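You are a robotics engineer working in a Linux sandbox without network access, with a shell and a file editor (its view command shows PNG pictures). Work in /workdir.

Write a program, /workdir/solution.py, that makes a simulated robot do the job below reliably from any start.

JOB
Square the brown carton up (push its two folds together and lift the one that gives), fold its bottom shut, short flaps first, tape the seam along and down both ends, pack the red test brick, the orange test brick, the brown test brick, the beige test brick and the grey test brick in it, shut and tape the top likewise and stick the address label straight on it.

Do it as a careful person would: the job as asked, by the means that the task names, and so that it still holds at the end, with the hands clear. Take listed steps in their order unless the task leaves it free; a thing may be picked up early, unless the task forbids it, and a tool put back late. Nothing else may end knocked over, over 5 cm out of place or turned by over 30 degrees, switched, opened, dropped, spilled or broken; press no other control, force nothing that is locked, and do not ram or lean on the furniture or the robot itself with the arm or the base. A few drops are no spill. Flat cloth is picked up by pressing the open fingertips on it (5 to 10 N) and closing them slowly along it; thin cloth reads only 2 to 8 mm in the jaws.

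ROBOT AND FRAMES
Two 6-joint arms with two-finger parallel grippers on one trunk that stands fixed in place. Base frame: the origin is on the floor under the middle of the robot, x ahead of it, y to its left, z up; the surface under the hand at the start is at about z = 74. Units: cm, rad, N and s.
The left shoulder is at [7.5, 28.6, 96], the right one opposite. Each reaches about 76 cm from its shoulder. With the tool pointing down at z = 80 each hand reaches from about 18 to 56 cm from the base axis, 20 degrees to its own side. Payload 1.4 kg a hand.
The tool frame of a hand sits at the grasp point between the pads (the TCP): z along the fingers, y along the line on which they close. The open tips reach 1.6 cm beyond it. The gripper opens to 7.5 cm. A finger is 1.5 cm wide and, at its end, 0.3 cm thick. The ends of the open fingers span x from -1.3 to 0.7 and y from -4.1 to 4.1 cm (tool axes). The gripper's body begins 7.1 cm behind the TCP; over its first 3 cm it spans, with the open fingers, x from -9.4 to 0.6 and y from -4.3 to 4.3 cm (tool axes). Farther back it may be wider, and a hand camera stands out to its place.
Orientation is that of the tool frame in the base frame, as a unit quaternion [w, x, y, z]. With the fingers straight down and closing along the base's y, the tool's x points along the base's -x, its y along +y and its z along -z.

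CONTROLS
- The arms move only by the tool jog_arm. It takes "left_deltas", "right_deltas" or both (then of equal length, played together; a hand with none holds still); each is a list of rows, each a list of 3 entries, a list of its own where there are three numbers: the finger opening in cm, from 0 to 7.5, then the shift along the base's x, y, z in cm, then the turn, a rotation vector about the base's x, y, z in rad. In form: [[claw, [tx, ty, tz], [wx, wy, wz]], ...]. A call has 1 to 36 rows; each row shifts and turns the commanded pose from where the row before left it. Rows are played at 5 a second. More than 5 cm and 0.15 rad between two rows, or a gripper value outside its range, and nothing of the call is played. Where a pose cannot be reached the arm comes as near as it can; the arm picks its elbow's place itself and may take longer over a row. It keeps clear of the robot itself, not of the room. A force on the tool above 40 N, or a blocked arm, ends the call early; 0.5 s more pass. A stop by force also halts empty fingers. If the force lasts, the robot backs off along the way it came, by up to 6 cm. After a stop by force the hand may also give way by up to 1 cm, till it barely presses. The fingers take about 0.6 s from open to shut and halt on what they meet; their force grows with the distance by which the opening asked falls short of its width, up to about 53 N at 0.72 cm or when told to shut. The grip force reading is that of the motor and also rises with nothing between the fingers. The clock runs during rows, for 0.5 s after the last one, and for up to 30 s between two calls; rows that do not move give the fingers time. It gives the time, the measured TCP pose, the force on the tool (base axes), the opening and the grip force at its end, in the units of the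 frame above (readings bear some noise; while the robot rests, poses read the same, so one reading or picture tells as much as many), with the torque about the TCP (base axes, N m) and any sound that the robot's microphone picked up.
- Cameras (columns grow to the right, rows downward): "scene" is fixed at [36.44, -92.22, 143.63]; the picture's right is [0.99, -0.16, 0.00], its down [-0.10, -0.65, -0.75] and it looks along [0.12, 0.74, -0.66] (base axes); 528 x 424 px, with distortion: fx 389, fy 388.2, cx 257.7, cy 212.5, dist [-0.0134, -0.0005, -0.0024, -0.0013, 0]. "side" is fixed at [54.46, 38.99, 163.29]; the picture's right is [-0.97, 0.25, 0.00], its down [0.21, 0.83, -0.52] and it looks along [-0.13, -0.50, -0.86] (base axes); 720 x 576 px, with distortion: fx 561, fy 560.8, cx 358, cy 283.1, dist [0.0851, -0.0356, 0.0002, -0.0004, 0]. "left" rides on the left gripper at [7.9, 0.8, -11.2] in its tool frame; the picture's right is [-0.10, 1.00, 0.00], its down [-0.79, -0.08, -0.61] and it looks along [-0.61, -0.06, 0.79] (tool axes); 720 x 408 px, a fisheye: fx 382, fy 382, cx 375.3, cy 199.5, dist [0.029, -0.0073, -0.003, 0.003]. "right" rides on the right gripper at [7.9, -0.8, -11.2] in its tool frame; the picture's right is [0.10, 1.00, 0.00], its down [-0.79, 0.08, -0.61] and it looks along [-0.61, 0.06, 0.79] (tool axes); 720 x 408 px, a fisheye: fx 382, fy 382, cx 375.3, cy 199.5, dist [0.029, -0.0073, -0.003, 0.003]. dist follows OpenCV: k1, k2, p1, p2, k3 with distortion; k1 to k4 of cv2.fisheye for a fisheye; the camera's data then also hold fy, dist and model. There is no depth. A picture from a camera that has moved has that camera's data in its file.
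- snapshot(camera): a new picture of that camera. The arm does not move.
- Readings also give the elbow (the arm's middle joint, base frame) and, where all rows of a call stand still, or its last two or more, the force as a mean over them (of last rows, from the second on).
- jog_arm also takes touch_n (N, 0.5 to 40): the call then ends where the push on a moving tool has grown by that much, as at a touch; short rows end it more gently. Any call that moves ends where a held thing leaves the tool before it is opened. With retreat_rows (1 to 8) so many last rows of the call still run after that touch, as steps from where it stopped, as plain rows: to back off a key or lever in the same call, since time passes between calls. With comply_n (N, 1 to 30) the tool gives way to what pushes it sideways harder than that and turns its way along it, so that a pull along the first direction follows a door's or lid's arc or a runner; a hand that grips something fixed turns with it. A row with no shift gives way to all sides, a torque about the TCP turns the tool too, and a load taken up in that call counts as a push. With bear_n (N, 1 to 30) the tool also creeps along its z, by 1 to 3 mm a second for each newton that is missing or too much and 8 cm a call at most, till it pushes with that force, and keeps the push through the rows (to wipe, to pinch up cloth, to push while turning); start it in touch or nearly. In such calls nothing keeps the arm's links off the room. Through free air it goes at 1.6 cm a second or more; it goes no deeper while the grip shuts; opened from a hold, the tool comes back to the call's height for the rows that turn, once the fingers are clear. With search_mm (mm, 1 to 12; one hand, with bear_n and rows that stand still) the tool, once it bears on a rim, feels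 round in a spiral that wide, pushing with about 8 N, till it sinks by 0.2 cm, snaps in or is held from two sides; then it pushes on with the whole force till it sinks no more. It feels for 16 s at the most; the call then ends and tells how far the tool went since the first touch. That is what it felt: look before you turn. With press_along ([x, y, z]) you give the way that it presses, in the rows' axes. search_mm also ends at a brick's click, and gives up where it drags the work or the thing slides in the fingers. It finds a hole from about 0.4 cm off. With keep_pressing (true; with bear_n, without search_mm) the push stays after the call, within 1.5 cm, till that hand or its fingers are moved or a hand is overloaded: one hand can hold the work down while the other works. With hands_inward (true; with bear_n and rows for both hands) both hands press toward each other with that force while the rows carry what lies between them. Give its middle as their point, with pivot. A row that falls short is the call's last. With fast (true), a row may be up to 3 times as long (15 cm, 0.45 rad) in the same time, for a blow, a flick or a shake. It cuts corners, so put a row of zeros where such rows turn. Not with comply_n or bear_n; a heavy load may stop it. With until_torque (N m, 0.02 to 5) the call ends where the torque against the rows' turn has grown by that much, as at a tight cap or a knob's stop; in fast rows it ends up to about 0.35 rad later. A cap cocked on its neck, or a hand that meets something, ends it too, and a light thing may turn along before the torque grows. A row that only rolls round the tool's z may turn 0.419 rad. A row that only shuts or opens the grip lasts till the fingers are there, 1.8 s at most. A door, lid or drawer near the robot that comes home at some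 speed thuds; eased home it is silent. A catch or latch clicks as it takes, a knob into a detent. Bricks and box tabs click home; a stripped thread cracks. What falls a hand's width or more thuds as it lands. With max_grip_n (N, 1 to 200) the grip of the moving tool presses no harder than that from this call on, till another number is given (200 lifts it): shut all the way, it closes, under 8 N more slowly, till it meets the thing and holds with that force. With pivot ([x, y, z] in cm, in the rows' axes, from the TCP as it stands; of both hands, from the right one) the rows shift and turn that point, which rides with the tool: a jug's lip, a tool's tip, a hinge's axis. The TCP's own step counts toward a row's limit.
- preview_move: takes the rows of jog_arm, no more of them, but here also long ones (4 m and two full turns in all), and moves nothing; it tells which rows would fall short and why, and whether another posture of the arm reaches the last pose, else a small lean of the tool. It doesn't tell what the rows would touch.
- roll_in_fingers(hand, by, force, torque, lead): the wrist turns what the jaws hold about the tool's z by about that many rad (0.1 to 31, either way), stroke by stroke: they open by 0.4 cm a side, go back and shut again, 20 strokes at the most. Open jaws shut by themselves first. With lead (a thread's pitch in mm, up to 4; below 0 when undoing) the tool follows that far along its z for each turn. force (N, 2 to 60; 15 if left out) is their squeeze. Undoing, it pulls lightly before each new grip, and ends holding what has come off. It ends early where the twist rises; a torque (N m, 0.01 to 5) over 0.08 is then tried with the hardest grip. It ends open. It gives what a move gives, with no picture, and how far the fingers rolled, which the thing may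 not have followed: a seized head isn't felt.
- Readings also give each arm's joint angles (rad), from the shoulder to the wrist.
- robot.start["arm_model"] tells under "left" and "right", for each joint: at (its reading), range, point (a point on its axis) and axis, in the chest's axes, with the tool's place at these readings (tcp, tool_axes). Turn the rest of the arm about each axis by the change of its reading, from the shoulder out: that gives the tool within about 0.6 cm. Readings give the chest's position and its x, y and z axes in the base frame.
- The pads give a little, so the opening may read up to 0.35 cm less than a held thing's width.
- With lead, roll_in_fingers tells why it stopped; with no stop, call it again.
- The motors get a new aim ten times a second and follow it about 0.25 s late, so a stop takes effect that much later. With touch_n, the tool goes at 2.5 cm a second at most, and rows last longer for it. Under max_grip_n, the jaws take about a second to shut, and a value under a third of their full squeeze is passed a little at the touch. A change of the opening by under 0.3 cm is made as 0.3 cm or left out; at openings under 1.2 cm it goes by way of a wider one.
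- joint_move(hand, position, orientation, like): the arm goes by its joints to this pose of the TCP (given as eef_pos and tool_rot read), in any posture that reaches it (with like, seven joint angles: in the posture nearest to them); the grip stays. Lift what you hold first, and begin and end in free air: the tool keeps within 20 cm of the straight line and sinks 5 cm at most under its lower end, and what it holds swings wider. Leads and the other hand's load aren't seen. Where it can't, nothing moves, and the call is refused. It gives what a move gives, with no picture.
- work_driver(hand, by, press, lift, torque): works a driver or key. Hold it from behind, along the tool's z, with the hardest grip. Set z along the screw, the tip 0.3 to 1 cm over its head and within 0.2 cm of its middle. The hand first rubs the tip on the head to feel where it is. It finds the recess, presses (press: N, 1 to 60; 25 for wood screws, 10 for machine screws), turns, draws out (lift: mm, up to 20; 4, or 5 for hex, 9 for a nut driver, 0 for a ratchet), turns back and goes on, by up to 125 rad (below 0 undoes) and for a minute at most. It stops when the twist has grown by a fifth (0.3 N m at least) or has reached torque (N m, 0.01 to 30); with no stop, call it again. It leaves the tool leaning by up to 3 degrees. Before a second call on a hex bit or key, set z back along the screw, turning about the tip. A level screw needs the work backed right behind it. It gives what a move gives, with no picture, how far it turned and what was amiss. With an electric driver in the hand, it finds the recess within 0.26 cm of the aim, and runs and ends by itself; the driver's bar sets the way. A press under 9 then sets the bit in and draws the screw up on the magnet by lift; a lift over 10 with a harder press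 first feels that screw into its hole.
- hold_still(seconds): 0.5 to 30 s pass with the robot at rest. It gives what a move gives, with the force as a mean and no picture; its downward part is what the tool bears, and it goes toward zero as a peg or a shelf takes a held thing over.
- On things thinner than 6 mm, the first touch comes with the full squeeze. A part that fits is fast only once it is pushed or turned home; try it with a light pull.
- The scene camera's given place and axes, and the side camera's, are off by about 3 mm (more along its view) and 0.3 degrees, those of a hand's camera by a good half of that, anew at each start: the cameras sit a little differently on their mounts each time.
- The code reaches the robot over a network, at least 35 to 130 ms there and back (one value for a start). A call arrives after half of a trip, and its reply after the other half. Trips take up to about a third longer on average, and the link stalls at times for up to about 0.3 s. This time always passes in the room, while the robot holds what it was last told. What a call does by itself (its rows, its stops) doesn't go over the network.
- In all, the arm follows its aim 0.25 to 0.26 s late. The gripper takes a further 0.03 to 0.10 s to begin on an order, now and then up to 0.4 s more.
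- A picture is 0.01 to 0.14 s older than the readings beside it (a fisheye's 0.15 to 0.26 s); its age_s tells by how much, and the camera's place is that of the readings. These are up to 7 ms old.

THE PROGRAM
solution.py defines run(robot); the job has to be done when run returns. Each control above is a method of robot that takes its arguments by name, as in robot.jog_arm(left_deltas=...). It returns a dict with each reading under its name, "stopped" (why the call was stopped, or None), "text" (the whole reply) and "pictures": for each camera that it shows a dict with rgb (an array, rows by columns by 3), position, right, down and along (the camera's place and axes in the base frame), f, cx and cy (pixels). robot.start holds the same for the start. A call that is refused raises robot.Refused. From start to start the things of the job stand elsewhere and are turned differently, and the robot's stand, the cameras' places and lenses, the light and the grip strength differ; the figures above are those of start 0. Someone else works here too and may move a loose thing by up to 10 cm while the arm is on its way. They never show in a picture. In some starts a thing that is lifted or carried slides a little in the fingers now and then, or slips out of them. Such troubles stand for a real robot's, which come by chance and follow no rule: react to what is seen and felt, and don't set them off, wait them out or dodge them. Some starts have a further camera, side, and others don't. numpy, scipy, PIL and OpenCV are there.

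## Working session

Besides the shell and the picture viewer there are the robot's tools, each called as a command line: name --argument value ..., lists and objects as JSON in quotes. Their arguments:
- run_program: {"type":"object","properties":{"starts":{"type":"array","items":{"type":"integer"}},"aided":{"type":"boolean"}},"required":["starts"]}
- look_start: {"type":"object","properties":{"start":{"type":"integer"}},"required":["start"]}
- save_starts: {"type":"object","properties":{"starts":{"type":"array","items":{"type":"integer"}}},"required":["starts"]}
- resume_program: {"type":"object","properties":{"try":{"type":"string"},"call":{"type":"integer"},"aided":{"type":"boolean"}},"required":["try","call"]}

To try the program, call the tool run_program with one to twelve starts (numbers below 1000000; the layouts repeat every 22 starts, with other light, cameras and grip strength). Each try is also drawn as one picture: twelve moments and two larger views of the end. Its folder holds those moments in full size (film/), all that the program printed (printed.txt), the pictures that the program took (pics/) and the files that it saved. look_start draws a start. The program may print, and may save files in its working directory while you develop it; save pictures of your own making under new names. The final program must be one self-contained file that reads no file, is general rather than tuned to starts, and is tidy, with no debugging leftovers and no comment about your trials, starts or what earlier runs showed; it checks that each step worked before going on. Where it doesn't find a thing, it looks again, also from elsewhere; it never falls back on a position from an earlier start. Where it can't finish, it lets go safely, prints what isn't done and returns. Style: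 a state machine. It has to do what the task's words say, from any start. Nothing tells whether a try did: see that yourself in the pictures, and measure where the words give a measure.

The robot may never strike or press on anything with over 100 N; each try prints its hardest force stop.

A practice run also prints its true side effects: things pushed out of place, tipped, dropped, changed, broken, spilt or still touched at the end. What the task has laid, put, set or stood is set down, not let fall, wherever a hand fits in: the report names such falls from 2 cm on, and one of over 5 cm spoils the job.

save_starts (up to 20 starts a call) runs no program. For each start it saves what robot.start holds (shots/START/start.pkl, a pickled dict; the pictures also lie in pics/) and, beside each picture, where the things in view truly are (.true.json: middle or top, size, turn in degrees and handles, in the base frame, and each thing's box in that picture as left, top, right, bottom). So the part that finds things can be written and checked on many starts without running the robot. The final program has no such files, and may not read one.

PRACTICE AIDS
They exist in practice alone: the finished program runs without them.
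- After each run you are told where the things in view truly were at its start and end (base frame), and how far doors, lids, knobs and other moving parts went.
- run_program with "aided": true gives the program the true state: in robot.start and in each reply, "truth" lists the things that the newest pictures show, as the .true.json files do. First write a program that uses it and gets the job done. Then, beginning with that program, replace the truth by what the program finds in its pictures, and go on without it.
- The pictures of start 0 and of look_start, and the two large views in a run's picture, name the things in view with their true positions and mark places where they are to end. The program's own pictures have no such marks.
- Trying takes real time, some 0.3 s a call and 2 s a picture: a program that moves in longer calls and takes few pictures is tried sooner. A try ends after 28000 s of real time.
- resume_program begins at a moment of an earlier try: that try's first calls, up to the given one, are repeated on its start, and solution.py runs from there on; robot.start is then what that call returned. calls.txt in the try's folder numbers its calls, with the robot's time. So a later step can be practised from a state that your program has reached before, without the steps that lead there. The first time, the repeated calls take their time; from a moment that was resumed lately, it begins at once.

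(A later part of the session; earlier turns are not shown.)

```bash
cd /workdir && ls runs/084_start313 runs/084_start313/film && ls runs/084_start313/pics | tail -30 && cat runs/084_start313/calls.txt | cut -c1-220 | sed -n 60,150p
```

```text
runs/084_start313:
calls.txt
film
film.png
pics
printed.txt
solution.py

runs/084_start313/film:
00_0s.png
01_19s.png
02_27s.png
03_80s.png
04_99s.png
05_122s.png
06_147s.png
07_185s.png
08_210s.png
09_238s.png
10_254s.png
11_287s.png
083_right.json
083_right.png
097_left.json
097_left.png
098_scene.json
098_scene.png
108_left.json
108_left.png
109_scene.json
109_scene.png
120_left.json
120_left.png
121_scene.json
121_scene.png
131_left.json
131_left.png
132_scene.json
132_scene.png
142_left.json
142_left.png
143_scene.json
143_scene.png
153_left.json
153_left.png
154_scene.json
154_scene.png
164_left.json
164_left.png
165_scene.json
165_scene.png
60 138.2 s jog_arm
61 141.3 s jog_arm
62 144.4 s jog_arm
63 146.7 s jog_arm
64 148.3 s jog_arm
65 149.8 s jog_arm
66 150.8 s jog_arm
67 150.9 s snapshot
68 151.1 s snapshot
69 154.2 s jog_arm
70 157.7 s jog_arm
71 159.7 s jog_arm
72 161.2 s jog_arm
73 165.7 s jog_arm
74 170.0 s jog_arm
75 172.6 s jog_arm
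76 175.9 s jog_arm
77 179.8 s jog_arm
78 184.4 s jog_arm
79 184.6 s snapshot
80 184.7 s snapshot
81 190.7 s jog_arm
82 191.6 s jog_arm
83 192.5 s jog_arm
84 193.5 s jog_arm
85 195.3 s jog_arm
86 197.1 s jog_arm
87 197.9 s jog_arm
88 198.8 s jog_arm
89 198.9 s snapshot
90 199.1 s snapshot
91 200.5 s jog_arm
92 201.9 s jog_arm
93 202.8 s jog_arm
94 204.1 s jog_arm
95 205.2 s jog_arm
96 206.1 s jog_arm
97 209.8 s jog_arm
98 210.7 s jog_arm
99 211.5 s jog_arm
100 211.6 s snapshot
101 211.8 s snapshot
102 213.2 s jog_arm
103 215.8 s jog_arm
104 217.0 s jog_arm
105 218.2 s jog_arm
106 219.9 s jog_arm
107 223.0 s jog_arm
108 224.2 s jog_arm
109 225.0 s jog_arm
110 225.1 s snapshot
111 225.3 s snapshot
112 226.7 s jog_arm
113 229.2 s jog_arm
114 230.2 s jog_arm
115 231.4 s jog_arm
116 233.1 s jog_arm
117 237.0 s jog_arm
118 238.1 s jog_arm
119 238.9 s jog_arm
120 239.0 s snapshot
121 239.2 s snapshot
122 240.6 s jog_arm
123 243.1 s jog_arm
124 244.1 s jog_arm
125 245.5 s jog_arm
126 247.1 s jog_arm
127 251.5 s jog_arm
128 252.5 s jog_arm
129 253.3 s jog_arm
130 253.5 s snapshot
131 253.6 s snapshot
132 255.2 s jog_arm
133 257.7 s jog_arm
134 258.7 s jog_arm
135 260.0 s jog_arm
136 261.6 s jog_arm
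137 266.1 s jog_arm
138 267.1 s jog_arm
139 268.0 s jog_arm
140 268.1 s snapshot
141 268.2 s snapshot
142 269.7 s jog_arm
143 272.2 s jog_arm
144 273.2 s jog_arm
145 274.5 s jog_arm
146 276.1 s jog_arm
147 277.4 s jog_arm
148 279.7 s jog_arm
149 281.7 s jog_arm
150 287.3 s jog_arm
```

View /workdir/runs/084_start313/film.png

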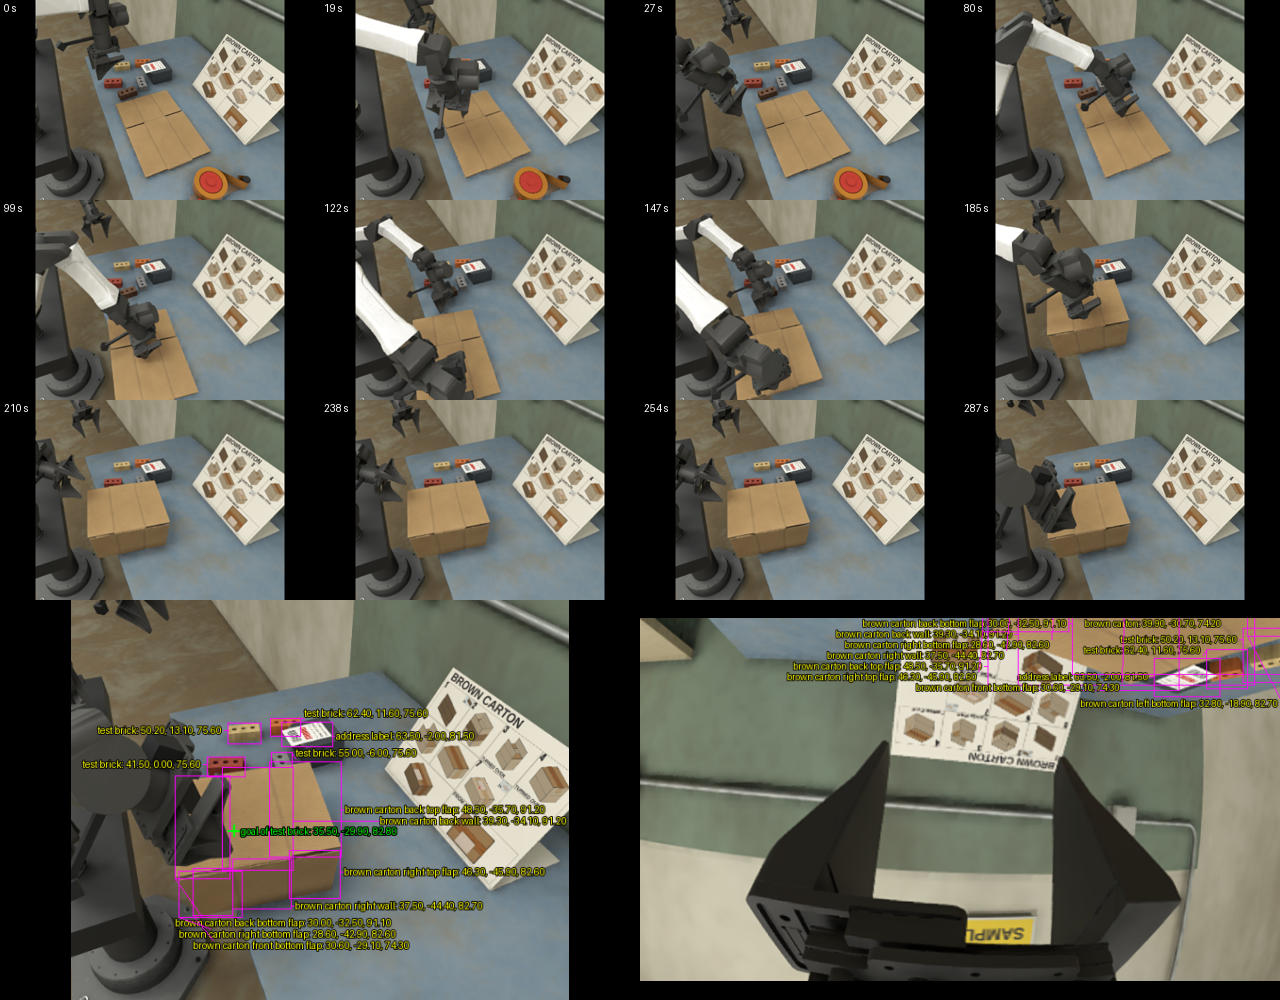

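View /workdir/runs/084_start324/film.png

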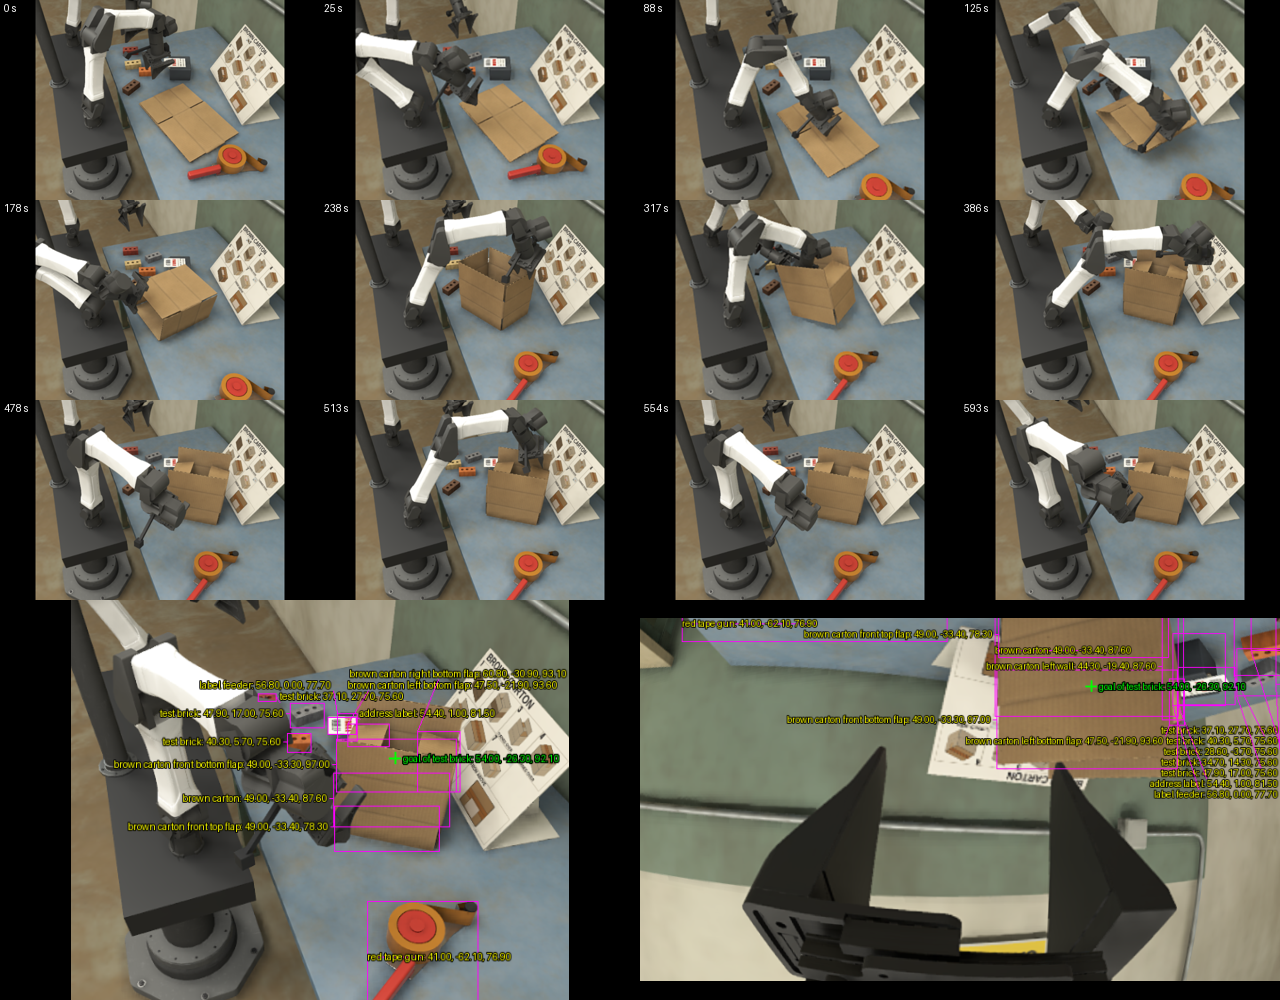

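```bash
cd /workdir && cat src/g_square.py
```

```text
VIEW_CARTON = {"left": Pose((37, 4, 105), heading(-75, 42)), "right": Pose((30, -50, 103), heading(30, 46))}
FOLD_LIMIT = 135


def standing(upright, place, flaps):
    numbers = (*place, 90 if upright else 85, *flaps)
    return Thing(partial(standing_shape, upright), numbers, (1 if upright else 8, 15, 15, 15, 15), hinges=[4, 5, 6, 7])


def at_left_fold(place, gap=0.0, height=0.0, push=0.0, down=0.0, tilt=27):
    """The command that sets the closed left fingertips on the table by the flat carton's left fold."""
    R = turn(X, -tilt) @ turn(Y, -15) @ frame(-Z, -X)
    return ARMS["left"].lean(place * tip(R, (-1, 12.3 + gap, height)), place.R @ vec(0, -push, -down))


def at_right_fold(place, claw, angle, push=0.0, down=0.0, gap=0.0, rise=0.0):
    """The command that holds the right fold at an angle: against the closed fingers, or between the open ones."""
    R = turn(X, 14 if claw else -3) @ turn(Y, -32) @ frame(-Z, -X)
    point = vec(-1, -12.2 - gap - (0 if claw else 0.4), rise - np.interp(angle, (2, 10, 30), (0.3, 0.6, 1.5))) + 17 * (turn(X, -angle) @ -Y)
    return ARMS["right"].lean(place * tip(R, point + claw / 2 * R[:, 1]), place.R @ vec(0, push, -down), place(point))


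class Squaring(Gun):
    """From the flat carton to one that stands square and bottom up at the work place."""

    def squaring_room(self, numbers):
        """Above 0 where the carton can be squared up, and 1 or more where there is room and reach to spare."""
        place = on_table(numbers)
        folded = body_points(tube_shape((*numbers[:3], FOLD_LIMIT)))
        hand = arm_balls("left", at_left_fold(place, gap=1.5), 0)
        room = clearance(np.vstack([folded, hand]), self.obstacles())
        reach = min(ARMS["left"].margin(at_left_fold(place, 1, push=15, down=10)),
                    ARMS["right"].margin(*(at_right_fold(place, *state) for state in ((0, 10, 21), (OPEN, 30, 0, 0, 1), (OPEN, 80, 0, 0, 2, 6)))))
        spare = ARMS["right"].solve(at_right_fold(place, OPEN, 8, gap=1, rise=7))[1]
        return min((room - 1.5) / 2.5, (reach - 3) / 14, (spare + 1) / 4.5, (place((0, 12, 0))[0] - 35.5) / 2.5)

    def squaring_place(self):
        """The nearest good place for squaring the carton up, at the turn that it has."""
        x, y, yaw = self.carton.numbers[:3]
        if self.squaring_room((x, y, yaw)) > 0.3:
            return vec(x, y, yaw)
        return max((vec(a, b, yaw) for a in range(38, 52, 2) for b in range(-38, -12, 2)),
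                   key=lambda p: min(self.squaring_room(p), 1) - 0.01 * math.hypot(p[0] - x, p[1] - y) - 0.025 * max(46 - p[0], 0))

    def find_work_place(self):
        """Where the carton stands while it is folded, taped and packed: turned so that both hands reach all along its seam."""
        for place in np.linspace((43.5, -26, 33), (41.5, -38, 25), 13):
            if clearance(body_points(carton(on_table(place, WALL), SPREAD, SHUT)), self.obstacles()) > 4.5:
                break
        return place

    def clear_gun(self):
        """Moves the gun out of the way of the carton and the hands."""
        room = Block(on_table(self.squaring_place()) * Pose(-11 * Y), (29, 46, 40))
        lying = Block(on_table(self.carton.numbers) * Pose(-8.5 * Y), (28, 43, 40))
        self.move_gun(next((p for p in PARKING if clearance(body_points(gun_shape(p)), [room, lying]) > 0.5), PARKING[-1]))

    def slide_carton(self):
        """Slides the flat carton under the open fingertips of the right hand to where it can be squared up."""
        rig, arm, goal = self.rig, ARMS["right"], self.squaring_place()
        if np.allclose(goal, self.carton.numbers[:3]):
            return
        self.carton = Thing(flat_shape, self.carton.numbers[:3])
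        tool = tip(heading(0, 62), (0, -8.5, 1.0))
        if not self.approach("right", self.carton, lambda: on_table(self.carton.numbers, 9) * tool, OPEN):
            raise Setback("the carton was not where it had been", "seek_carton")
        start, end = on_table(self.carton.numbers), on_table(goal) * Pose(-1.3 * X)
        routes = [[start, start.shifted(start.R @ vec(back, -right, 0)), end] for back, right in ((0, 0.5), (0, 3), (0, 7), (-4, 3))]

        def room(route):
            steps = [a.towards(b, t) for a, b in zip(route, route[1:]) for t in (0.4, 0.7, 1)]
            points = np.vstack([body_points(flat_shape((*s.p[:2], yaw_of(s)))) for s in steps])
            return min(clearance(points, self.obstacles() + blocks_of(self.gun.parts())), 1.5)

        route = max(routes, key=room)
        self.note("route %.1f to %s" % (room(route), goal))
        rig.move(right=[(start * tool).shifted(2 * Z), arm.lean(start * tool, -7 * Z)], speed=1.2, rest=2)
        rig.move(right=[arm.lean(b * tool, 4 * unit(b.p - a.p) - 7 * Z) for a, b in zip(route, route[1:])], speed=1.2, rest=3)
        rig.move(right=[rig.pose("right").shifted(-0.5 * Z), (end * tool).shifted(12 * Z)], speed=2, rest=2)
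        self.carton.numbers[:3] = goal
        if not self.look(self.carton, "right", "scene"):
            raise Setback("the carton was not seen after sliding it", "seek_carton")
        if self.squaring_room(self.carton.numbers) < min(0, self.squaring_room(goal)) - 0.2 - 0.3 * self.tries:
            raise Setback("the carton did not slide to its place")

    def face_folds(self):
        """Takes the open hands over the two folds of the lying carton and finds it afresh. Gives the angle between its walls."""
        self.carton = tube = Thing(tube_shape, np.r_[self.carton.numbers, 2][:4], (20,), hinges=[3])
        for _ in range(3):
            place, opened = on_table(tube.numbers), tube.numbers[3]
            ready = {"left": at_left_fold(place, 3 + opened / 20, 9), "right": at_right_fold(place, OPEN, opened + 6, gap=1, rise=7)}
            for hand in HANDS:
                self.travel(hand, ready[hand], OPEN)
            self.rig.settle(**ready)
            if not self.look(tube, *HANDS, count=60):
                break
            if place.gap(on_table(tube.numbers))[0] < 2 and abs(tube.numbers[3] - opened) < 15:
                return tube.numbers[3]
        raise Setback("the carton was not where it had been", "seek_carton")

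    def set_left_at_fold(self):
        """Sets the left fingertips on the table, farther out if they seem to stand on the carton, and takes the carton
        to be where it will be pushed against them."""
        rig, place = self.rig, on_table(self.carton.numbers)
        for gap in (0.85, 1.6):
            rig.move(left=[at_left_fold(place, gap + 0.4, 4), at_left_fold(place, gap + 0.1, 2.2)], claws={"left": 0}, speed=1.2, rest=2)
            rig.settle(left=at_left_fold(place, gap + 0.1, 2.2))
            rig.move(left=at_left_fold(place, gap, down=3), speed=0.4, rest=2)
            _, out, height = place.inv()(rig.pose("left")(TIP))
            self.note("left set %.1f %.1f" % (out, height))
            if height < 1.4:
                break
        self.carton.numbers[:2] += (out - 13.3) * place.R[:2, 1]

    def press_folds(self, claw, *steps, speed=0.8):
        """Each step is the right fold's angle and the forces, inward and downward, on it. Gives the gap between the hands."""
        rig, place, tilt = self.rig, on_table(self.carton.numbers), (27, 22, 32)[self.tries % 3]
        if not rig.move(left=[at_left_fold(place, 0.8, 0, 0.72 * push, 6 + push / 5, tilt) for _, push, _ in steps],
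                        right=[at_right_fold(place * Pose(1.1 * Y), claw, *step) for step in steps], speed=speed, rest=2):
            raise Setback("the hands were stopped at the folds")
        self.note("th %d" % steps[-1][0])
        return (rig.pose("left")(TIP) - rig.pose("right")(TIP)) @ place.R[:, 1]

    def open_carton(self):
        """Pushes the two folds together and lifts the right one, which gives, so far that it does not lie flat again."""
        rig, opened = self.rig, self.face_folds()
        if opened > 16:
            return
        if self.squaring_room(self.carton.numbers) < -0.9 and self.visits["slide_carton"] < 4:
            raise Setback("the carton has been moved", "slide_carton")
        place = on_table(self.carton.numbers)
        self.set_left_at_fold()
        opened, force = (2, 23) if opened < 7 else (opened, 12)
        rig.move(right=[at_right_fold(place, 0, opened, gap=1.5, rise=rise) for rise in (4, 1.8)], claws={"right": 0}, speed=1.2, rest=3)
        rig.settle(right=at_right_fold(place, 0, opened, gap=1.5, rise=1.8))
        down = 2 if opened < 7 else 0
        rig.move(right=at_right_fold(place, 0, opened, down=1.5 * down, gap=1.3), speed=0.4, rest=2)
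        flat = self.press_folds(0, (opened, 1, down), (opened, 6, down), speed=0.6)
        if flat - self.press_folds(0, (opened + 7, 6, 0), (opened + 8, 9, 0)) > 2.2:
            raise Setback("the fingertips slid over the carton")
        steps = [(opened + 10, force, 0), (opened + 13, force, 0), (opened + 16, force - 3, 0), (34, 10, 0), (42, 6, 0)]
        closer = flat - self.press_folds(0, *steps, speed=1.5)
        self.note("closer %.1f" % closer)
        if not 2.5 < closer < 7:
            self.press_folds(0, (opened, 5, 0), (opened, 0, 0))
            raise Setback("the carton did not open")
        self.press_folds(0, (52, 5, 0), (64, 4, 0), (77, 4, 1), speed=1.2)
        self.press_folds(0, (70, 0, 0), (50, 0, 0), (35, 0, 0), speed=1.8)
        rig.move(right=[at_right_fold(place, 0, 30, gap=2.5), at_right_fold(place, 0, 30, gap=2, rise=6)], left=at_left_fold(place, 1.5, 1), speed=2)
        self.carton.numbers[3] = 22

    def square(self):
        """Hooks the right fold and takes it far past square, from where the tube springs back to square."""
        rig, opened = self.rig, self.face_folds()
        if opened < 10:
            raise Setback("the carton lies flat", "open_carton")
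        place = on_table(self.carton.numbers)
        self.set_left_at_fold()
        rig.move(right=at_right_fold(place, OPEN, opened, gap=1.3, rise=2), speed=1.5, rest=2)
        rig.settle(0.6, right=at_right_fold(place, OPEN, opened, gap=1.3, rise=2))
        rig.move(right=at_right_fold(place, OPEN, opened, gap=1), speed=1)
        steps = ((opened, 2, 0), (35, 3, 0), (45, 5, 0), (60, 5, 0), (70, 5, 2), (80, 4, 6), (90, 4, 10))
        self.press_folds(OPEN, *(step for step in steps if step[0] >= min(opened, 90)))
        place = on_table(self.carton.numbers) * Pose(1.1 * Y)
        rig.move(left=[at_left_fold(place, 2, 3, tilt=35), at_left_fold(place, 4, 7, tilt=35), at_left_fold(place, 13, 13)])
        rig.move(left=VIEW_CARTON["left"].shifted(10 * Y - 6 * Z), claws={"left": OPEN})
        rig.move(right=[at_right_fold(place, OPEN, a, 2, down) for a, down in ((105, 10), (120, 9), (FOLD_LIMIT, 8))], speed=1, rest=4)
        self.note("over")
        rig.move(right=[at_right_fold(place, OPEN, a, rise=rise) for a, rise in ((128, 1), (112, 2), (98, 2.5), (90, 7))], speed=1.5, rest=4)
        self.carton.numbers[3] = 85
        if not self.look(self.carton, "left", "scene", count=60):
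            raise Setback("the carton was not seen after squaring it", "seek_carton")
        self.note("rest %s" % self.carton.numbers)
        if self.carton.numbers[3] < 74:
            raise Setback("the carton does not stay square")

    def tip_up(self, depth, bend):
        """Pinches the upper flap of the lying carton and stands the carton on its far end at the work place.

        depth is how far that end lies from the middle of the walls; the flap ends bent in by bend degrees."""
        rig, landing = self.rig, on_table(self.work_place) * Pose((2 - WIDTH / 2, 0, 0))

        def path(side, skew, along, dip):
            shear = -8.5 * math.cos(math.radians(self.carton.numbers[3]))
            start, poses = on_table(self.carton.numbers) * Pose((depth, shear, 0)), []
            for part, angle, bent, lift in ((0, 0, -dip, 0), (0.1, 20, -dip / 2, 2), (0.6, 40, -8, 2.5), (1, 55, -7, 2),
                                            (1, 68, 0.1 * bend, 0.3), (1, 80, 0.6 * bend, -0.6), (1, 90, bend, -0.7)):
                walls = start.towards(landing, part).shifted(lift * Z) * Pose(R=turn(Y, angle)) * Pose((-depth, 0, WIDTH / 2))
                flap = walls * Pose((-WALL / 2, 0, LONG), turn(Y, -bent))
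                poses.append(flap * Pose((-6.4, along + shear, 0), turn(Z, skew) @ frame(X, side * Y)))
            level_with_flap = poses[0].shifted((TABLE + WIDTH + 0.2 - poses[0].p[2]) * Z)
            return [level_with_flap * Pose(-5 * Z), level_with_flap, *poses]

        def merit(way):
            skew, along, dip = way[1:]
            poses = path(*way)
            margin = ARMS["right"].margin(*poses)
            margin = ease("right", *poses[:4]) if margin > 5 else margin
            return min(margin, 11) - abs(skew) / 12 - abs(along) / 3 - dip / 6

        way = max(((side, side * skew, side * along, dip) for side in (1, -1) for skew in (12, 0, -15, -30)
                   for along in (-2, 1.5, 5) for dip in (15, 22, 29)), key=merit)
        self.note("way %d %d %d %d" % way + " %.0f" % ease("right", *path(*way)))
        if not self.approach("right", self.carton, lambda: path(*way)[0].shifted(4 * Z), OPEN, cameras=("left", "scene")):
            raise Setback("the carton was not where it had been", "seek_carton")
        ahead, inside, grip, *swing = path(*way)
        rig.move(right=[ahead, inside], speed=1.5)
        rig.move(right=grip.shifted(-0.3 * Z), speed=1, claws={"right": 0}, rest=3)
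        self.note("pinched %.2f" % rig.width("right"))
        if rig.width("right") < 0.12:
            rig.move(right=ahead, claws={"right": OPEN})
            raise Setback("the flap is not in the fingers")
        rig.move(right=swing, speed=1.2, spin=4, rest=2)
        self.note("stood")
        if rig.width("right") < 0.12:
            raise Setback("the flap has slipped out of the fingers", "seek_carton")
        rig.move(right=rig.pose("right"), speed=0.7)
        rig.grip("right", 5)
        rig.move(right=(swing[-1] * Pose(-5 * Z)).turned(turn(landing.R[:, 1], -15)).shifted(2 * Z), speed=2)

    def stand_up(self):
        self.work_place = self.find_work_place()
        self.tip_up(WALL / 2 + FLAP, 16)
        self.carton = standing(False, self.work_place, SPREAD)
        self.inspect()

    def inspect(self):
        """Finds the standing carton's place and its flaps' angles. Gives the pictures."""
        for hand in reversed(HANDS):
            self.travel(hand, VIEW_CARTON[hand], OPEN)
        self.rig.wait(0.5)
        shots = self.eyes.shoot(*self.eyes.errors)
        if not self.eyes.refind(self.carton, shots, 100):
            raise Setback("the carton does not stand at the work place", "seek_carton")
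        self.note("inspected")
        return shots
```

```bash
cd /workdir && cat src/h_flaps.py; ls runs/084_start324/pics | grep png | tr '\n' ' '; sed -n 95,190p runs/084_start324/calls.txt | tr '\n' ';'
```

```text
CREASE = 45
DRIFT = vec(-1.3, -1.6, 4)  # how the carton gives while its short flaps are creased
CORNER = 5.5  # the opening with which the left hand fits round the carton's edge


def on_flap(out, angle, radius, lift=0.0):
    """A point over a flap's outer face and that face's normal, in the carton's frame.

    out is the way that the flap's wall faces; angle is 0 for an open flap and 90 for a shut one."""
    hinge = LONG * out if out[0] else SHORT * out - 0.4 * Z
    fold = turn(np.cross(out, Z), angle)
    return hinge + fold @ (radius * Z + lift * out), fold @ out


def at_end_walls(axis, left, right, squeeze=9.0, gap=0.0):
    """Commands for the closed fingertips to squeeze the end walls along the y of a frame; left and right are headings."""
    poses = {"right": (-1, heading(*right) @ turn(Z, 30)), "left": (1, heading(*left) @ turn(Z, 20))}
    return {hand: ARMS[hand].lean(axis * tip(R, (0, side * (LENGTH / 2 + 0.55 + gap), 0)), axis.R @ vec(0, -side * squeeze, 0.07 * squeeze))
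            for hand, (side, R) in poses.items()}


def in_step(*steps):
    return {hand: [step[hand] for step in steps] for hand in HANDS}


class Folding(Squaring):
    """Folding the upper flaps of the standing carton."""

    @property
    def box(self):
        return rim(self.upright, self.carton.numbers)

    def at(self, hand, R, point, force=(0, 0, 0)):
        """The command that holds the fingertips at a point of the carton, pushing with a force."""
        return ARMS[hand].lean(self.box * tip(R, point), self.box.R @ vec(*force))

    def bearing(self, force):
        """The command with which the left hand bears on the carton with a force, or with as much of it as the soft arm
        allows: an arm that trails its command by more than 9 cm counts as blocked."""
        commands = (ARMS["left"].lean(self.rest, self.box.R @ vec(*force) * share) for share in 0.97 ** np.arange(70))
        return next((command for command in commands if command.gap(self.rig.pose("left"))[0] < 8.0), self.rest)

    def bear_down(self, pose, *force):
        """Makes the left fingertips bear on the carton from where they are read to be."""
        self.rest = pose.shifted(self.rig.pose("left")(TIP) - pose(TIP))
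        self.brace(*force)

    def brace(self, *force):
        if not self.rig.move(left=self.bearing(force), speed=1.2, rest=2):
            raise Setback("the left hand could not bear on the carton", "seek_carton")

    def ready(self, claws, hover, unfold=False, anywhere=False):
        """Takes the hands to their poses by the standing carton, hover(), and follows it if it is seen to stand elsewhere."""
        for _ in range(3):
            if not anywhere:
                self.check_place(14, 25)
            before, poses = self.box, hover()
            for hand, pose in poses.items():
                self.travel(hand, pose, claws[hand])
            self.rig.settle(**poses)
            if not self.look(self.carton, "scene", *poses, count=60, unfold=unfold):
                break
            distance, angle = before.gap(self.box)
            if distance < 2 and angle < 7:
                return
        raise Setback("the carton was not where it had been", "seek_carton")

    def check_place(self, distance=4.5, angle=11):
        """The carton has to stand at the work place; the more often a step has failed, the less exactly."""
        if (on_table(self.carton.numbers).gap(on_table(self.work_place)) > vec(distance, angle) * max(1, self.tries - 1)).any():
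            raise Setback("the carton has strayed from the work place", "shift_carton")

    def span(self):
        """How far apart the fingertips of the two hands are."""
        return np.linalg.norm(self.rig.pose("left")(TIP) - self.rig.pose("right")(TIP))

    def squeeze_ends(self, tips, force):
        """Takes the carton between the closed fingertips; tips(force, gap) gives the commands for both hands."""
        rig = self.rig
        for hand, pose in tips(0, 3).items():
            self.travel(hand, pose, 0)
        rig.settle(**tips(0, 3))
        if not rig.move(**in_step(tips(0), tips(force)), speed=0.7, spin=3, rest=2):
            rig.move(**tips(0.7 * force), speed=0.7, spin=3, rest=2)
        self.note("squeezed %.1f" % self.span())
        if abs(self.span() - LENGTH - 1) > 2.5:
            raise Setback("the carton is not between the fingertips", "seek_carton")

    def shift_carton(self):
        """Slides the carton back to the work place. One whose walls can still shear is drawn by a flap instead."""
        if not self.upright and self.carton.numbers[7] < 50:
            return "crease_flaps"

        def tips(squeeze, gap=0.0):
            return at_end_walls(self.box * Pose((-5.5, 0, -4.5)), (-100, 32), (20, 26), squeeze, gap)

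        self.squeeze_ends(tips, 8)
        self.carton.numbers[:3] = self.work_place
        self.rig.move(**tips(8), speed=0.8, spin=2, rest=3)
        self.rig.move(**in_step(tips(0), tips(0, 3)), speed=1)
        self.inspect()
        return self.broken_off

    def poke(self, hand, side, angle, push=0.0, lift=0.5):
        """The closed fingertips on the short flap at the left (side 1) or the right (side -1)."""
        point, normal = on_flap(side * Y, angle, 6.5, lift)
        if hand == "left":
            R = heading(-88, 24, -X)
        elif side < 0:
            R = plumb(np.interp(angle, [0, 90, 148], [32, 18, 10]), np.interp(angle, [0, 90, 153], [5, -16, -24]))
        else:
            R = plumb(np.interp(angle, [40, 90, 148], [25, 18, 10]), np.interp(angle, [40, 90, 148], [-18, -5, 8]))
        return self.at(hand, R, point, -push * normal)

    def by_right_flap(self, angle, radius=5.0, down=0.0):
        """The right hand with the right short flap between its fingers."""
        R = turn(-X, angle) @ turn(Y, -25) @ frame(-Z, -X)
        pose = self.at("right", R, on_flap(-Y, angle, radius)[0], (0, 0, -down))
        return pose.turned(turn(Z, self.carton.numbers[3] - 90), self.box(-SHORT * Y))

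    def crease_flaps(self):
        """The open tube shears away from a push. So the right hand pinches its short flap, draws the carton by it to the
        work place and bends it in, which wedges the walls square; then the left hand bends the other one as far."""
        rig, (_, at_left, _, at_right) = self.rig, np.minimum(self.carton.numbers[4:], CREASE)
        self.ready({"left": OPEN, "right": 5}, lambda: {"left": VIEW_CARTON["left"], "right": self.by_right_flap(at_right, 11)}, anywhere=True)
        rig.move(right=[self.by_right_flap(at_right, radius) for radius in (10, 5)], speed=1.2)
        rig.grip("right", 0)
        self.note("pinched %.2f" % rig.width("right"))
        if rig.width("right") < 0.12:
            raise Setback("the short flap is not in the fingers", "seek_carton")
        self.carton.numbers[:4] = *(self.work_place - DRIFT), 90
        rig.move(right=self.by_right_flap(at_right, down=0.3), speed=1, spin=3)
        rig.move(right=[self.by_right_flap(angle, down=1.5) for angle in np.linspace(at_right, CREASE + 3, 5)], speed=1, spin=4, rest=2)
        self.note("rolled")
        self.travel("left", self.poke("left", 1, at_left, lift=4.5), 0)
        rig.move(left=[self.poke("left", 1, angle, 3.5) for angle in np.linspace(at_left, CREASE, 4)], speed=1, rest=4)
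        self.note("creased")
        rig.move(left=self.poke("left", 1, 24, lift=4), right=[self.by_right_flap(angle, down=0.5) for angle in (34, 24)], speed=1.2, spin=4)
        rig.grip("right", 4)
        rig.move(right=self.by_right_flap(24, 11), speed=2)
        self.carton.numbers[[0, 1, 2, 5, 7]] = *self.work_place, 24, 24

    def between_long_flaps(self, across, height=5.7, push=0.0):
        return self.at("right", plumb(17 + across / 2, 0), (across, 1.5, height), (push, 0, 0))

    def spread_flaps(self):
        """A long flap that leans inward blocks the short ones, so the right fingertips bend both long ones out a little."""
        rig, inside = self.rig, self.between_long_flaps
        self.ready({"left": OPEN, "right": 0}, lambda: {"left": VIEW_CARTON["left"], "right": inside(0, 12)})
        for side, index in ((1, 4), (-1, 6)):
            if -6 - 3 * self.visits["spread_flaps"] < self.carton.numbers[index] < 30:
                rig.move(right=[inside(0), inside(7 * side), inside(10.6 * side, push=4 * side)], speed=1.2, rest=3)
                self.note("spread")
                rig.move(right=inside(0), speed=2)
                self.carton.numbers[index] = -6
        rig.move(right=inside(0, 12), speed=2)

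    def short_flaps(self):
        """Folds both short flaps in together, then each in turn far past shut, so that they stay down."""
        rig, deepest = self.rig, (136, 136) if self.upright else (153, 147)
        _, at_left, _, at_right = np.minimum(self.carton.numbers[4:], 40)
        self.ready({"left": 0, "right": 0},
                   lambda: {"right": self.poke("right", -1, at_right, lift=4), "left": self.poke("left", 1, at_left, lift=4)})
        self.check_place()
        sweep = [(a, f) for a, f in ((-10, 0), (0, 0), (15, 3), (30, 4), (50, 4), (70, 4), (88, 3)) if a > min(at_left, at_right) - 8]
        for part, widest in ((sweep[:-2], 19.5), (sweep[-2:], 15)):
            rig.move(left=[self.poke("left", 1, a, f) for a, f in part], right=[self.poke("right", -1, a, f) for a, f in part], speed=1)
            self.note("both %.1f" % self.span())
            if self.span() > widest:
                raise Setback("the short flaps do not give", "seek_carton", then="spread_flaps" if self.upright else "crease_flaps")
        rig.move(right=[self.poke("right", -1, a, 4) for a in (110, 125, deepest[0])], speed=1)
        rig.wait(8)
        self.note("right over")
        rig.move(right=[self.poke("right", -1, a) for a in (120, 90, 65)], left=[self.poke("left", 1, a) for a in (70, 45, 25)], speed=1.5)
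        back = self.at("left", heading(-88, 14, -X), (0, LENGTH / 2 + 0.5, -3))
        rig.move(left=[self.poke("left", 1, 0, lift=4), back.shifted(2 * self.box.R[:, 1]), back])
        outside = self.poke("right", 1, 32, lift=5)
        rig.move(right=[outside.shifted(3 * Z - 9 * self.box.R[:, 1]), outside.shifted(3 * Z), outside, self.poke("right", 1, 32)])
        rig.move(right=[self.poke("right", 1, a, 4) for a in (50, 70, 90, 110, 125, deepest[1])], speed=1)
        rig.wait(8)
        self.note("left over")
        rig.move(right=[self.poke("right", 1, a) for a in (120, 90, 65)], speed=1.5)
        rig.move(right=rig.aim["right"].shifted(9 * Z), left=back.shifted(6 * self.box.R[:, 1] + 5 * Z))
        self.carton.numbers[[5, 7]] = self.carton.expected[[5, 7]] = 82
        self.inspect()
        if self.carton.numbers[[5, 7]].min() < 45:
            raise Setback("the short flaps do not stay down")

    def on_near(self, across, height, dip, force=(0, 0, 0)):
        return self.at("right", heading(12, dip), (across, -3, height), force)

    def on_far(self, angle, lead=0, force=(0, 0, 0), along=8.0):
        """The left hand with the far flap between its fingers, rolled ahead of it by lead degrees."""
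        return self.at("left", turn(-Y, angle + lead) @ heading(-90, 20), on_flap(X, angle, 7)[0] + along * Y, force)

    def over_short_flaps(self, height, push=0.0, across=-3.4):
        """The right hand across both short flaps: its fingertips on the left one and the corner of its body on the right one."""
        return self.at("right", plumb(5, 45), (across, 6, height), (0, 0, -push))

    def roll_far_flap(self, *angles, lead=0, rest=2):
        self.rig.move(left=[self.on_far(angle, lead, (0, 0, -1)) for angle in angles], speed=1, spin=5, rest=rest)

    def pinch_far_flap(self, angle):
        rig = self.rig
        self.ready({"left": OPEN, "right": 0}, lambda: {"right": self.on_near(-13, 8, 45), "left": self.on_far(angle, along=16)})
        self.check_place()
        rig.move(left=self.on_far(angle), speed=1.5)
        rig.move(left=self.on_far(angle, force=(0, 0, -1)), claws={"left": 0}, rest=3)
        self.note("pinched %.2f" % rig.width("left"))
        if not 0.12 < rig.width("left") < 0.8:
            raise Setback("the far flap is not in the fingers", "seek_carton")

    def start_far_flap(self):
        """Short flaps that stand a little high jam the long ones. They are held down till the far flap is over them."""
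        rig = self.rig
        self.travel("right", self.over_short_flaps(11, across=0.5))
        rig.move(right=self.over_short_flaps(6.5, across=0.5), speed=1.2, rest=2)
        if self.box.inv()(rig.pose("right")(TIP))[2] > 8:
            raise Setback("the right hand did not get between the long flaps", "seek_carton")
        steps = ((3, 0, -1), (1.5, 0, -3.2), (-0.8, 0, -3.4), (-0.8, 5, -3.4))
        rig.move(right=[self.over_short_flaps(*step) for step in steps], speed=0.8, rest=2)
        self.note("bridged", ["left"])
        for angles in ((15, 28), (40, 52)):
            self.roll_far_flap(*angles, lead=6)
            jammed = rig.width("left") > 0.6 or rig.pose("left").gap(self.on_far(angles[-1], 6))[0] > 2.5
            self.note("started w%.2f %.1f" % (rig.width("left"), rig.pose("left").gap(self.on_far(angles[-1], 6))[0]))
            if jammed:
                self.roll_far_flap(*range(angles[0], 0, -15), 0)
                break
        rig.move(right=self.over_short_flaps(11), speed=2)
        if jammed:
            raise Setback("the far flap does not give", "seek_carton", then="short_flaps")

    def fold_near_flap(self, far, firm):
        """The right fingertips push the near flap shut, against the left hand's pinch, and stay on it."""
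        rig = self.rig
        self.travel("right", self.on_near(-12, 7.3, 45))
        self.roll_far_flap(far)
        held = rig.pose("left").inv() * self.box
        for steps in (((-9, 7.3, 45, 2, 0), (-5.5, 6.5, 45, 6, 2), (-3, 4, 50, 4, 5)), ((-3, 0.3, 55, 0, 8),)):
            rig.move(right=[self.on_near(across, height, dip, (ahead * firm, 0, -down)) for across, height, dip, ahead, down in steps],
                     left=[self.on_far(far, force=(-ahead * firm, 0, -1)) for *_, ahead, _ in steps], speed=1, rest=2)
            pinch = (self.box * held.inv())(TIP)
            box = self.box.turned(turn(Z, wrap(yaw_of(rig.pose("left") * held) - yaw_of(self.box))), pinch)
            self.carton.numbers[:3] = *(box.p + rig.pose("left")(TIP) - pinch)[:2], yaw_of(box)
            self.note("follow %s tip %s" % (self.carton.numbers[:3].round(1), self.box.inv()(rig.pose("right")(TIP)).round(1)))
            if self.box.inv()(rig.pose("right")(TIP))[0] < -7:
                raise Setback("the near flap does not give", "seek_carton", then=None if self.upright else "short_flaps")

    def long_flaps(self):
        """Creases both long flaps, which then stay more than half shut."""
        rig, (far, near) = self.rig, np.minimum(self.carton.numbers[[4, 6]], 55)
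        if min(far, near) > 35:
            return
        if self.carton.numbers[[5, 7]].min() < 40 and self.tries < 4:
            raise Setback("a short flap stands open", "short_flaps")
        self.pinch_far_flap(far)
        if far < 25 and self.upright:
            self.start_far_flap()
            far = 48
        far = far if far > 25 else 0
        self.fold_near_flap(far, near < 25)
        self.roll_far_flap(*(angle for angle in (20, 40, 60, 72) if angle > far), lead=6, rest=15)
        self.note("far 72")
        self.roll_far_flap(58, 48, rest=1)
        rig.grip("left", 3)
        rig.move(left=self.on_far(48, along=17), speed=1.5)
        rig.move(right=[self.on_near(-5, 6, 50), self.on_near(-9, 11, 50)], speed=2)
        self.carton.numbers[[4, 6]] = 50

    def astride(self, height, push=0.0):
        """The right fingertips on either side of the seam."""
        return self.at("right", plumb(0, -12 - 1.8 * height), (0, -8, height), (0, 0, -push))

    def at_corner(self, gap, height, force=(0, 0, 0)):
        """The left hand round the upper left edge: one fingertip across the seam and the other against the end wall."""
        R = heading(-90, 46) @ turn(Z, -90)
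        reach = CORNER / 2 * np.abs(R[:, 1])
        return self.at("left", R, vec(-0.5, LENGTH / 2 + gap, BOARD / 2 + height) - reach, force)

    def shut_flaps(self):
        """The right hand presses both long flaps shut, and the left one takes them over."""
        rig = self.rig
        self.ready({"left": CORNER, "right": OPEN}, lambda: {"left": self.at_corner(7, 5), "right": self.astride(9.5)}, unfold=True)
        if self.carton.numbers[[4, 6]].min() < 35:
            raise Setback("the long flaps stand open", "long_flaps")
        self.check_place(2.5, 4)
        steps = ((7.5, 0, OPEN), (6, 0, OPEN), (4.5, 0, OPEN), *zip(np.linspace(3.6, 0.2, 9), np.linspace(1, 14, 9), np.linspace(OPEN, 3.5, 9)))
        rig.play({"right": [(self.astride(height, push), claw) for height, push, claw in (*steps, *steps[-1:] * 5)]})
        self.note("astride %s" % self.box.inv()(rig.pose("right")(TIP)).round(1))
        if abs(self.box.inv()(rig.pose("right")(TIP))[2]) > 1.6:
            raise Setback("the long flaps do not go shut", "seek_carton")
        self.carton.numbers[4:] = 90
        self.ready({"left": CORNER}, lambda: {"left": self.at_corner(3, 2.5)})
        rig.move(left=[self.at_corner(1, 1.3), self.at_corner(0, 1.3, (0, -2.5, 0)), self.at_corner(0, 0, (0, -2.5, -4))], speed=0.6, rest=2)
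        self.note("corner %s" % (self.box.R.T @ (rig.pose("left")(TIP) - self.at_corner(0, 0)(TIP))).round(1))
        if np.linalg.norm(rig.pose("left")(TIP) - self.at_corner(0, 0)(TIP)) > 1.6:
            raise Setback("the left hand missed the carton's edge", "seek_carton")
        self.bear_down(self.at_corner(0, 0), 0, -2.5, -11)
        self.holding = True
        rig.move(right=[self.astride(0), self.astride(7)], speed=1.5)
        self.travel("right", VIEW_CARTON["right"], OPEN)
        seen = self.look(self.carton, "scene", *HANDS, count=60)
        self.note("held %s" % self.box.inv()(rig.pose("left")(TIP)).round(1))
        if not seen or self.carton.numbers[[4, 6]].min() < 70:
            raise Setback("the left hand does not hold both long flaps", "seek_carton")
000_left.png 000_right.png 000_scene.png 000_side.png 003_scene.png 004_left.png 005_right.png 009_scene.png 010_left.png 011_right.png 015_scene.png 016_left.png 017_right.png 021_scene.png 022_left.png 023_right.png 026_right.png 038_right.png 042_right.png 047_right.png 048_scene.png 054_left.png 055_right.png 076_left.png 077_right.png 091_left.png 092_scene.png 095_left.png 096_scene.png 109_scene.png 110_left.png 111_right.png 116_right.png 125_right.png 128_scene.png 129_left.png 130_right.png 135_scene.png 136_left.png 137_right.png 153_scene.png 154_right.png 155_left.png 174_scene.png 175_left.png 176_right.png 180_scene.png 181_right.png 182_left.png 200_scene.png 201_left.png 202_right.png 207_scene.png 208_right.png 209_left.png 221_scene.png 222_left.png 223_right.png 233_scene.png 234_left.png 235_right.png 240_scene.png 241_left.png 242_right.png 252_scene.png 253_left.png 254_right.png 259_scene.png 260_left.png 261_right.png 271_scene.png 272_left.png 273_right.png 278_scene.png 279_left.png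 280_right.png 290_scene.png 291_left.png 292_right.png 297_scene.png 298_left.png 299_right.png 307_scene.png 308_left.png 309_right.png 313_scene.png 314_left.png 315_right.png 325_scene.png 326_left.png 327_right.png 332_scene.png 333_left.png 334_right.png 344_scene.png 345_left.png 346_right.png 95 217.0 s jog_arm;96 217.1 s snapshot;97 219.4 s jog_arm;98 221.0 s jog_arm;99 223.7 s jog_arm;100 225.7 s jog_arm;101 228.5 s jog_arm;102 229.9 s jog_arm;103 231.7 s jog_arm;104 231.8 s snapshot;105 232.9 s jog_arm;106 238.1 s jog_arm;107 238.2 s snapshot;108 238.3 s snapshot;109 238.5 s snapshot;110 239.9 s jog_arm;111 241.9 s jog_arm;112 243.0 s jog_arm;113 244.0 s jog_arm;114 244.0 s snapshot;115 244.1 s snapshot;116 244.2 s snapshot;117 246.6 s jog_arm;118 248.0 s jog_arm;119 249.6 s jog_arm;120 253.7 s jog_arm;121 258.5 s jog_arm;122 262.5 s jog_arm;123 265.1 s jog_arm;124 266.5 s jog_arm;125 268.1 s jog_arm;126 276.1 s jog_arm;127 277.3 s jog_arm;128 278.3 s jog_arm;129 279.4 s jog_arm;130 279.5 s snapshot;131 279.6 s snapshot;132 279.7 s snapshot;133 283.2 s jog_arm;134 285.2 s jog_arm;135 287.8 s jog_arm;136 296.4 s hold_still;137 299.0 s jog_arm;138 301.4 s jog_arm;139 304.4 s jog_arm;140 308.8 s jog_arm;141 317.4 s hold_still;142 319.8 s jog_arm;143 321.2 s jog_arm;144 326.4 s jog_arm;145 328.6 s jog_arm;146 333.7 s jog_arm;147 334.8 s hold_still;148 334.8 s snapshot;149 334.9 s snapshot;150 335.1 s snapshot;151 338.8 s jog_arm;152 341.6 s jog_arm;153 342.6 s jog_arm;154 342.7 s snapshot;155 342.9 s snapshot;156 343.0 s snapshot;157 345.3 s jog_arm;158 346.7 s jog_arm;159 347.7 s jog_arm;160 348.9 s jog_arm;161 352.7 s jog_arm;162 354.1 s jog_arm;163 355.7 s jog_arm;164 356.7 s jog_arm;165 358.5 s jog_arm;166 359.5 s jog_arm;167 361.2 s jog_arm;168 362.1 s jog_arm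;169 364.0 s jog_arm;170 366.2 s jog_arm;171 368.4 s jog_arm;172 369.5 s hold_still;173 369.6 s snapshot;174 369.7 s snapshot;175 369.8 s snapshot;176 378.0 s jog_arm;177 383.3 s jog_arm;178 384.3 s jog_arm;179 385.5 s jog_arm;180 385.6 s snapshot;181 385.7 s snapshot;182 385.8 s snapshot;183 391.5 s jog_arm;184 394.3 s jog_arm;185 396.2 s jog_arm;186 397.4 s jog_arm;187 398.4 s jog_arm;188 399.4 s jog_arm;189 400.4 s jog_arm;190 401.6 s jog_arm;
```

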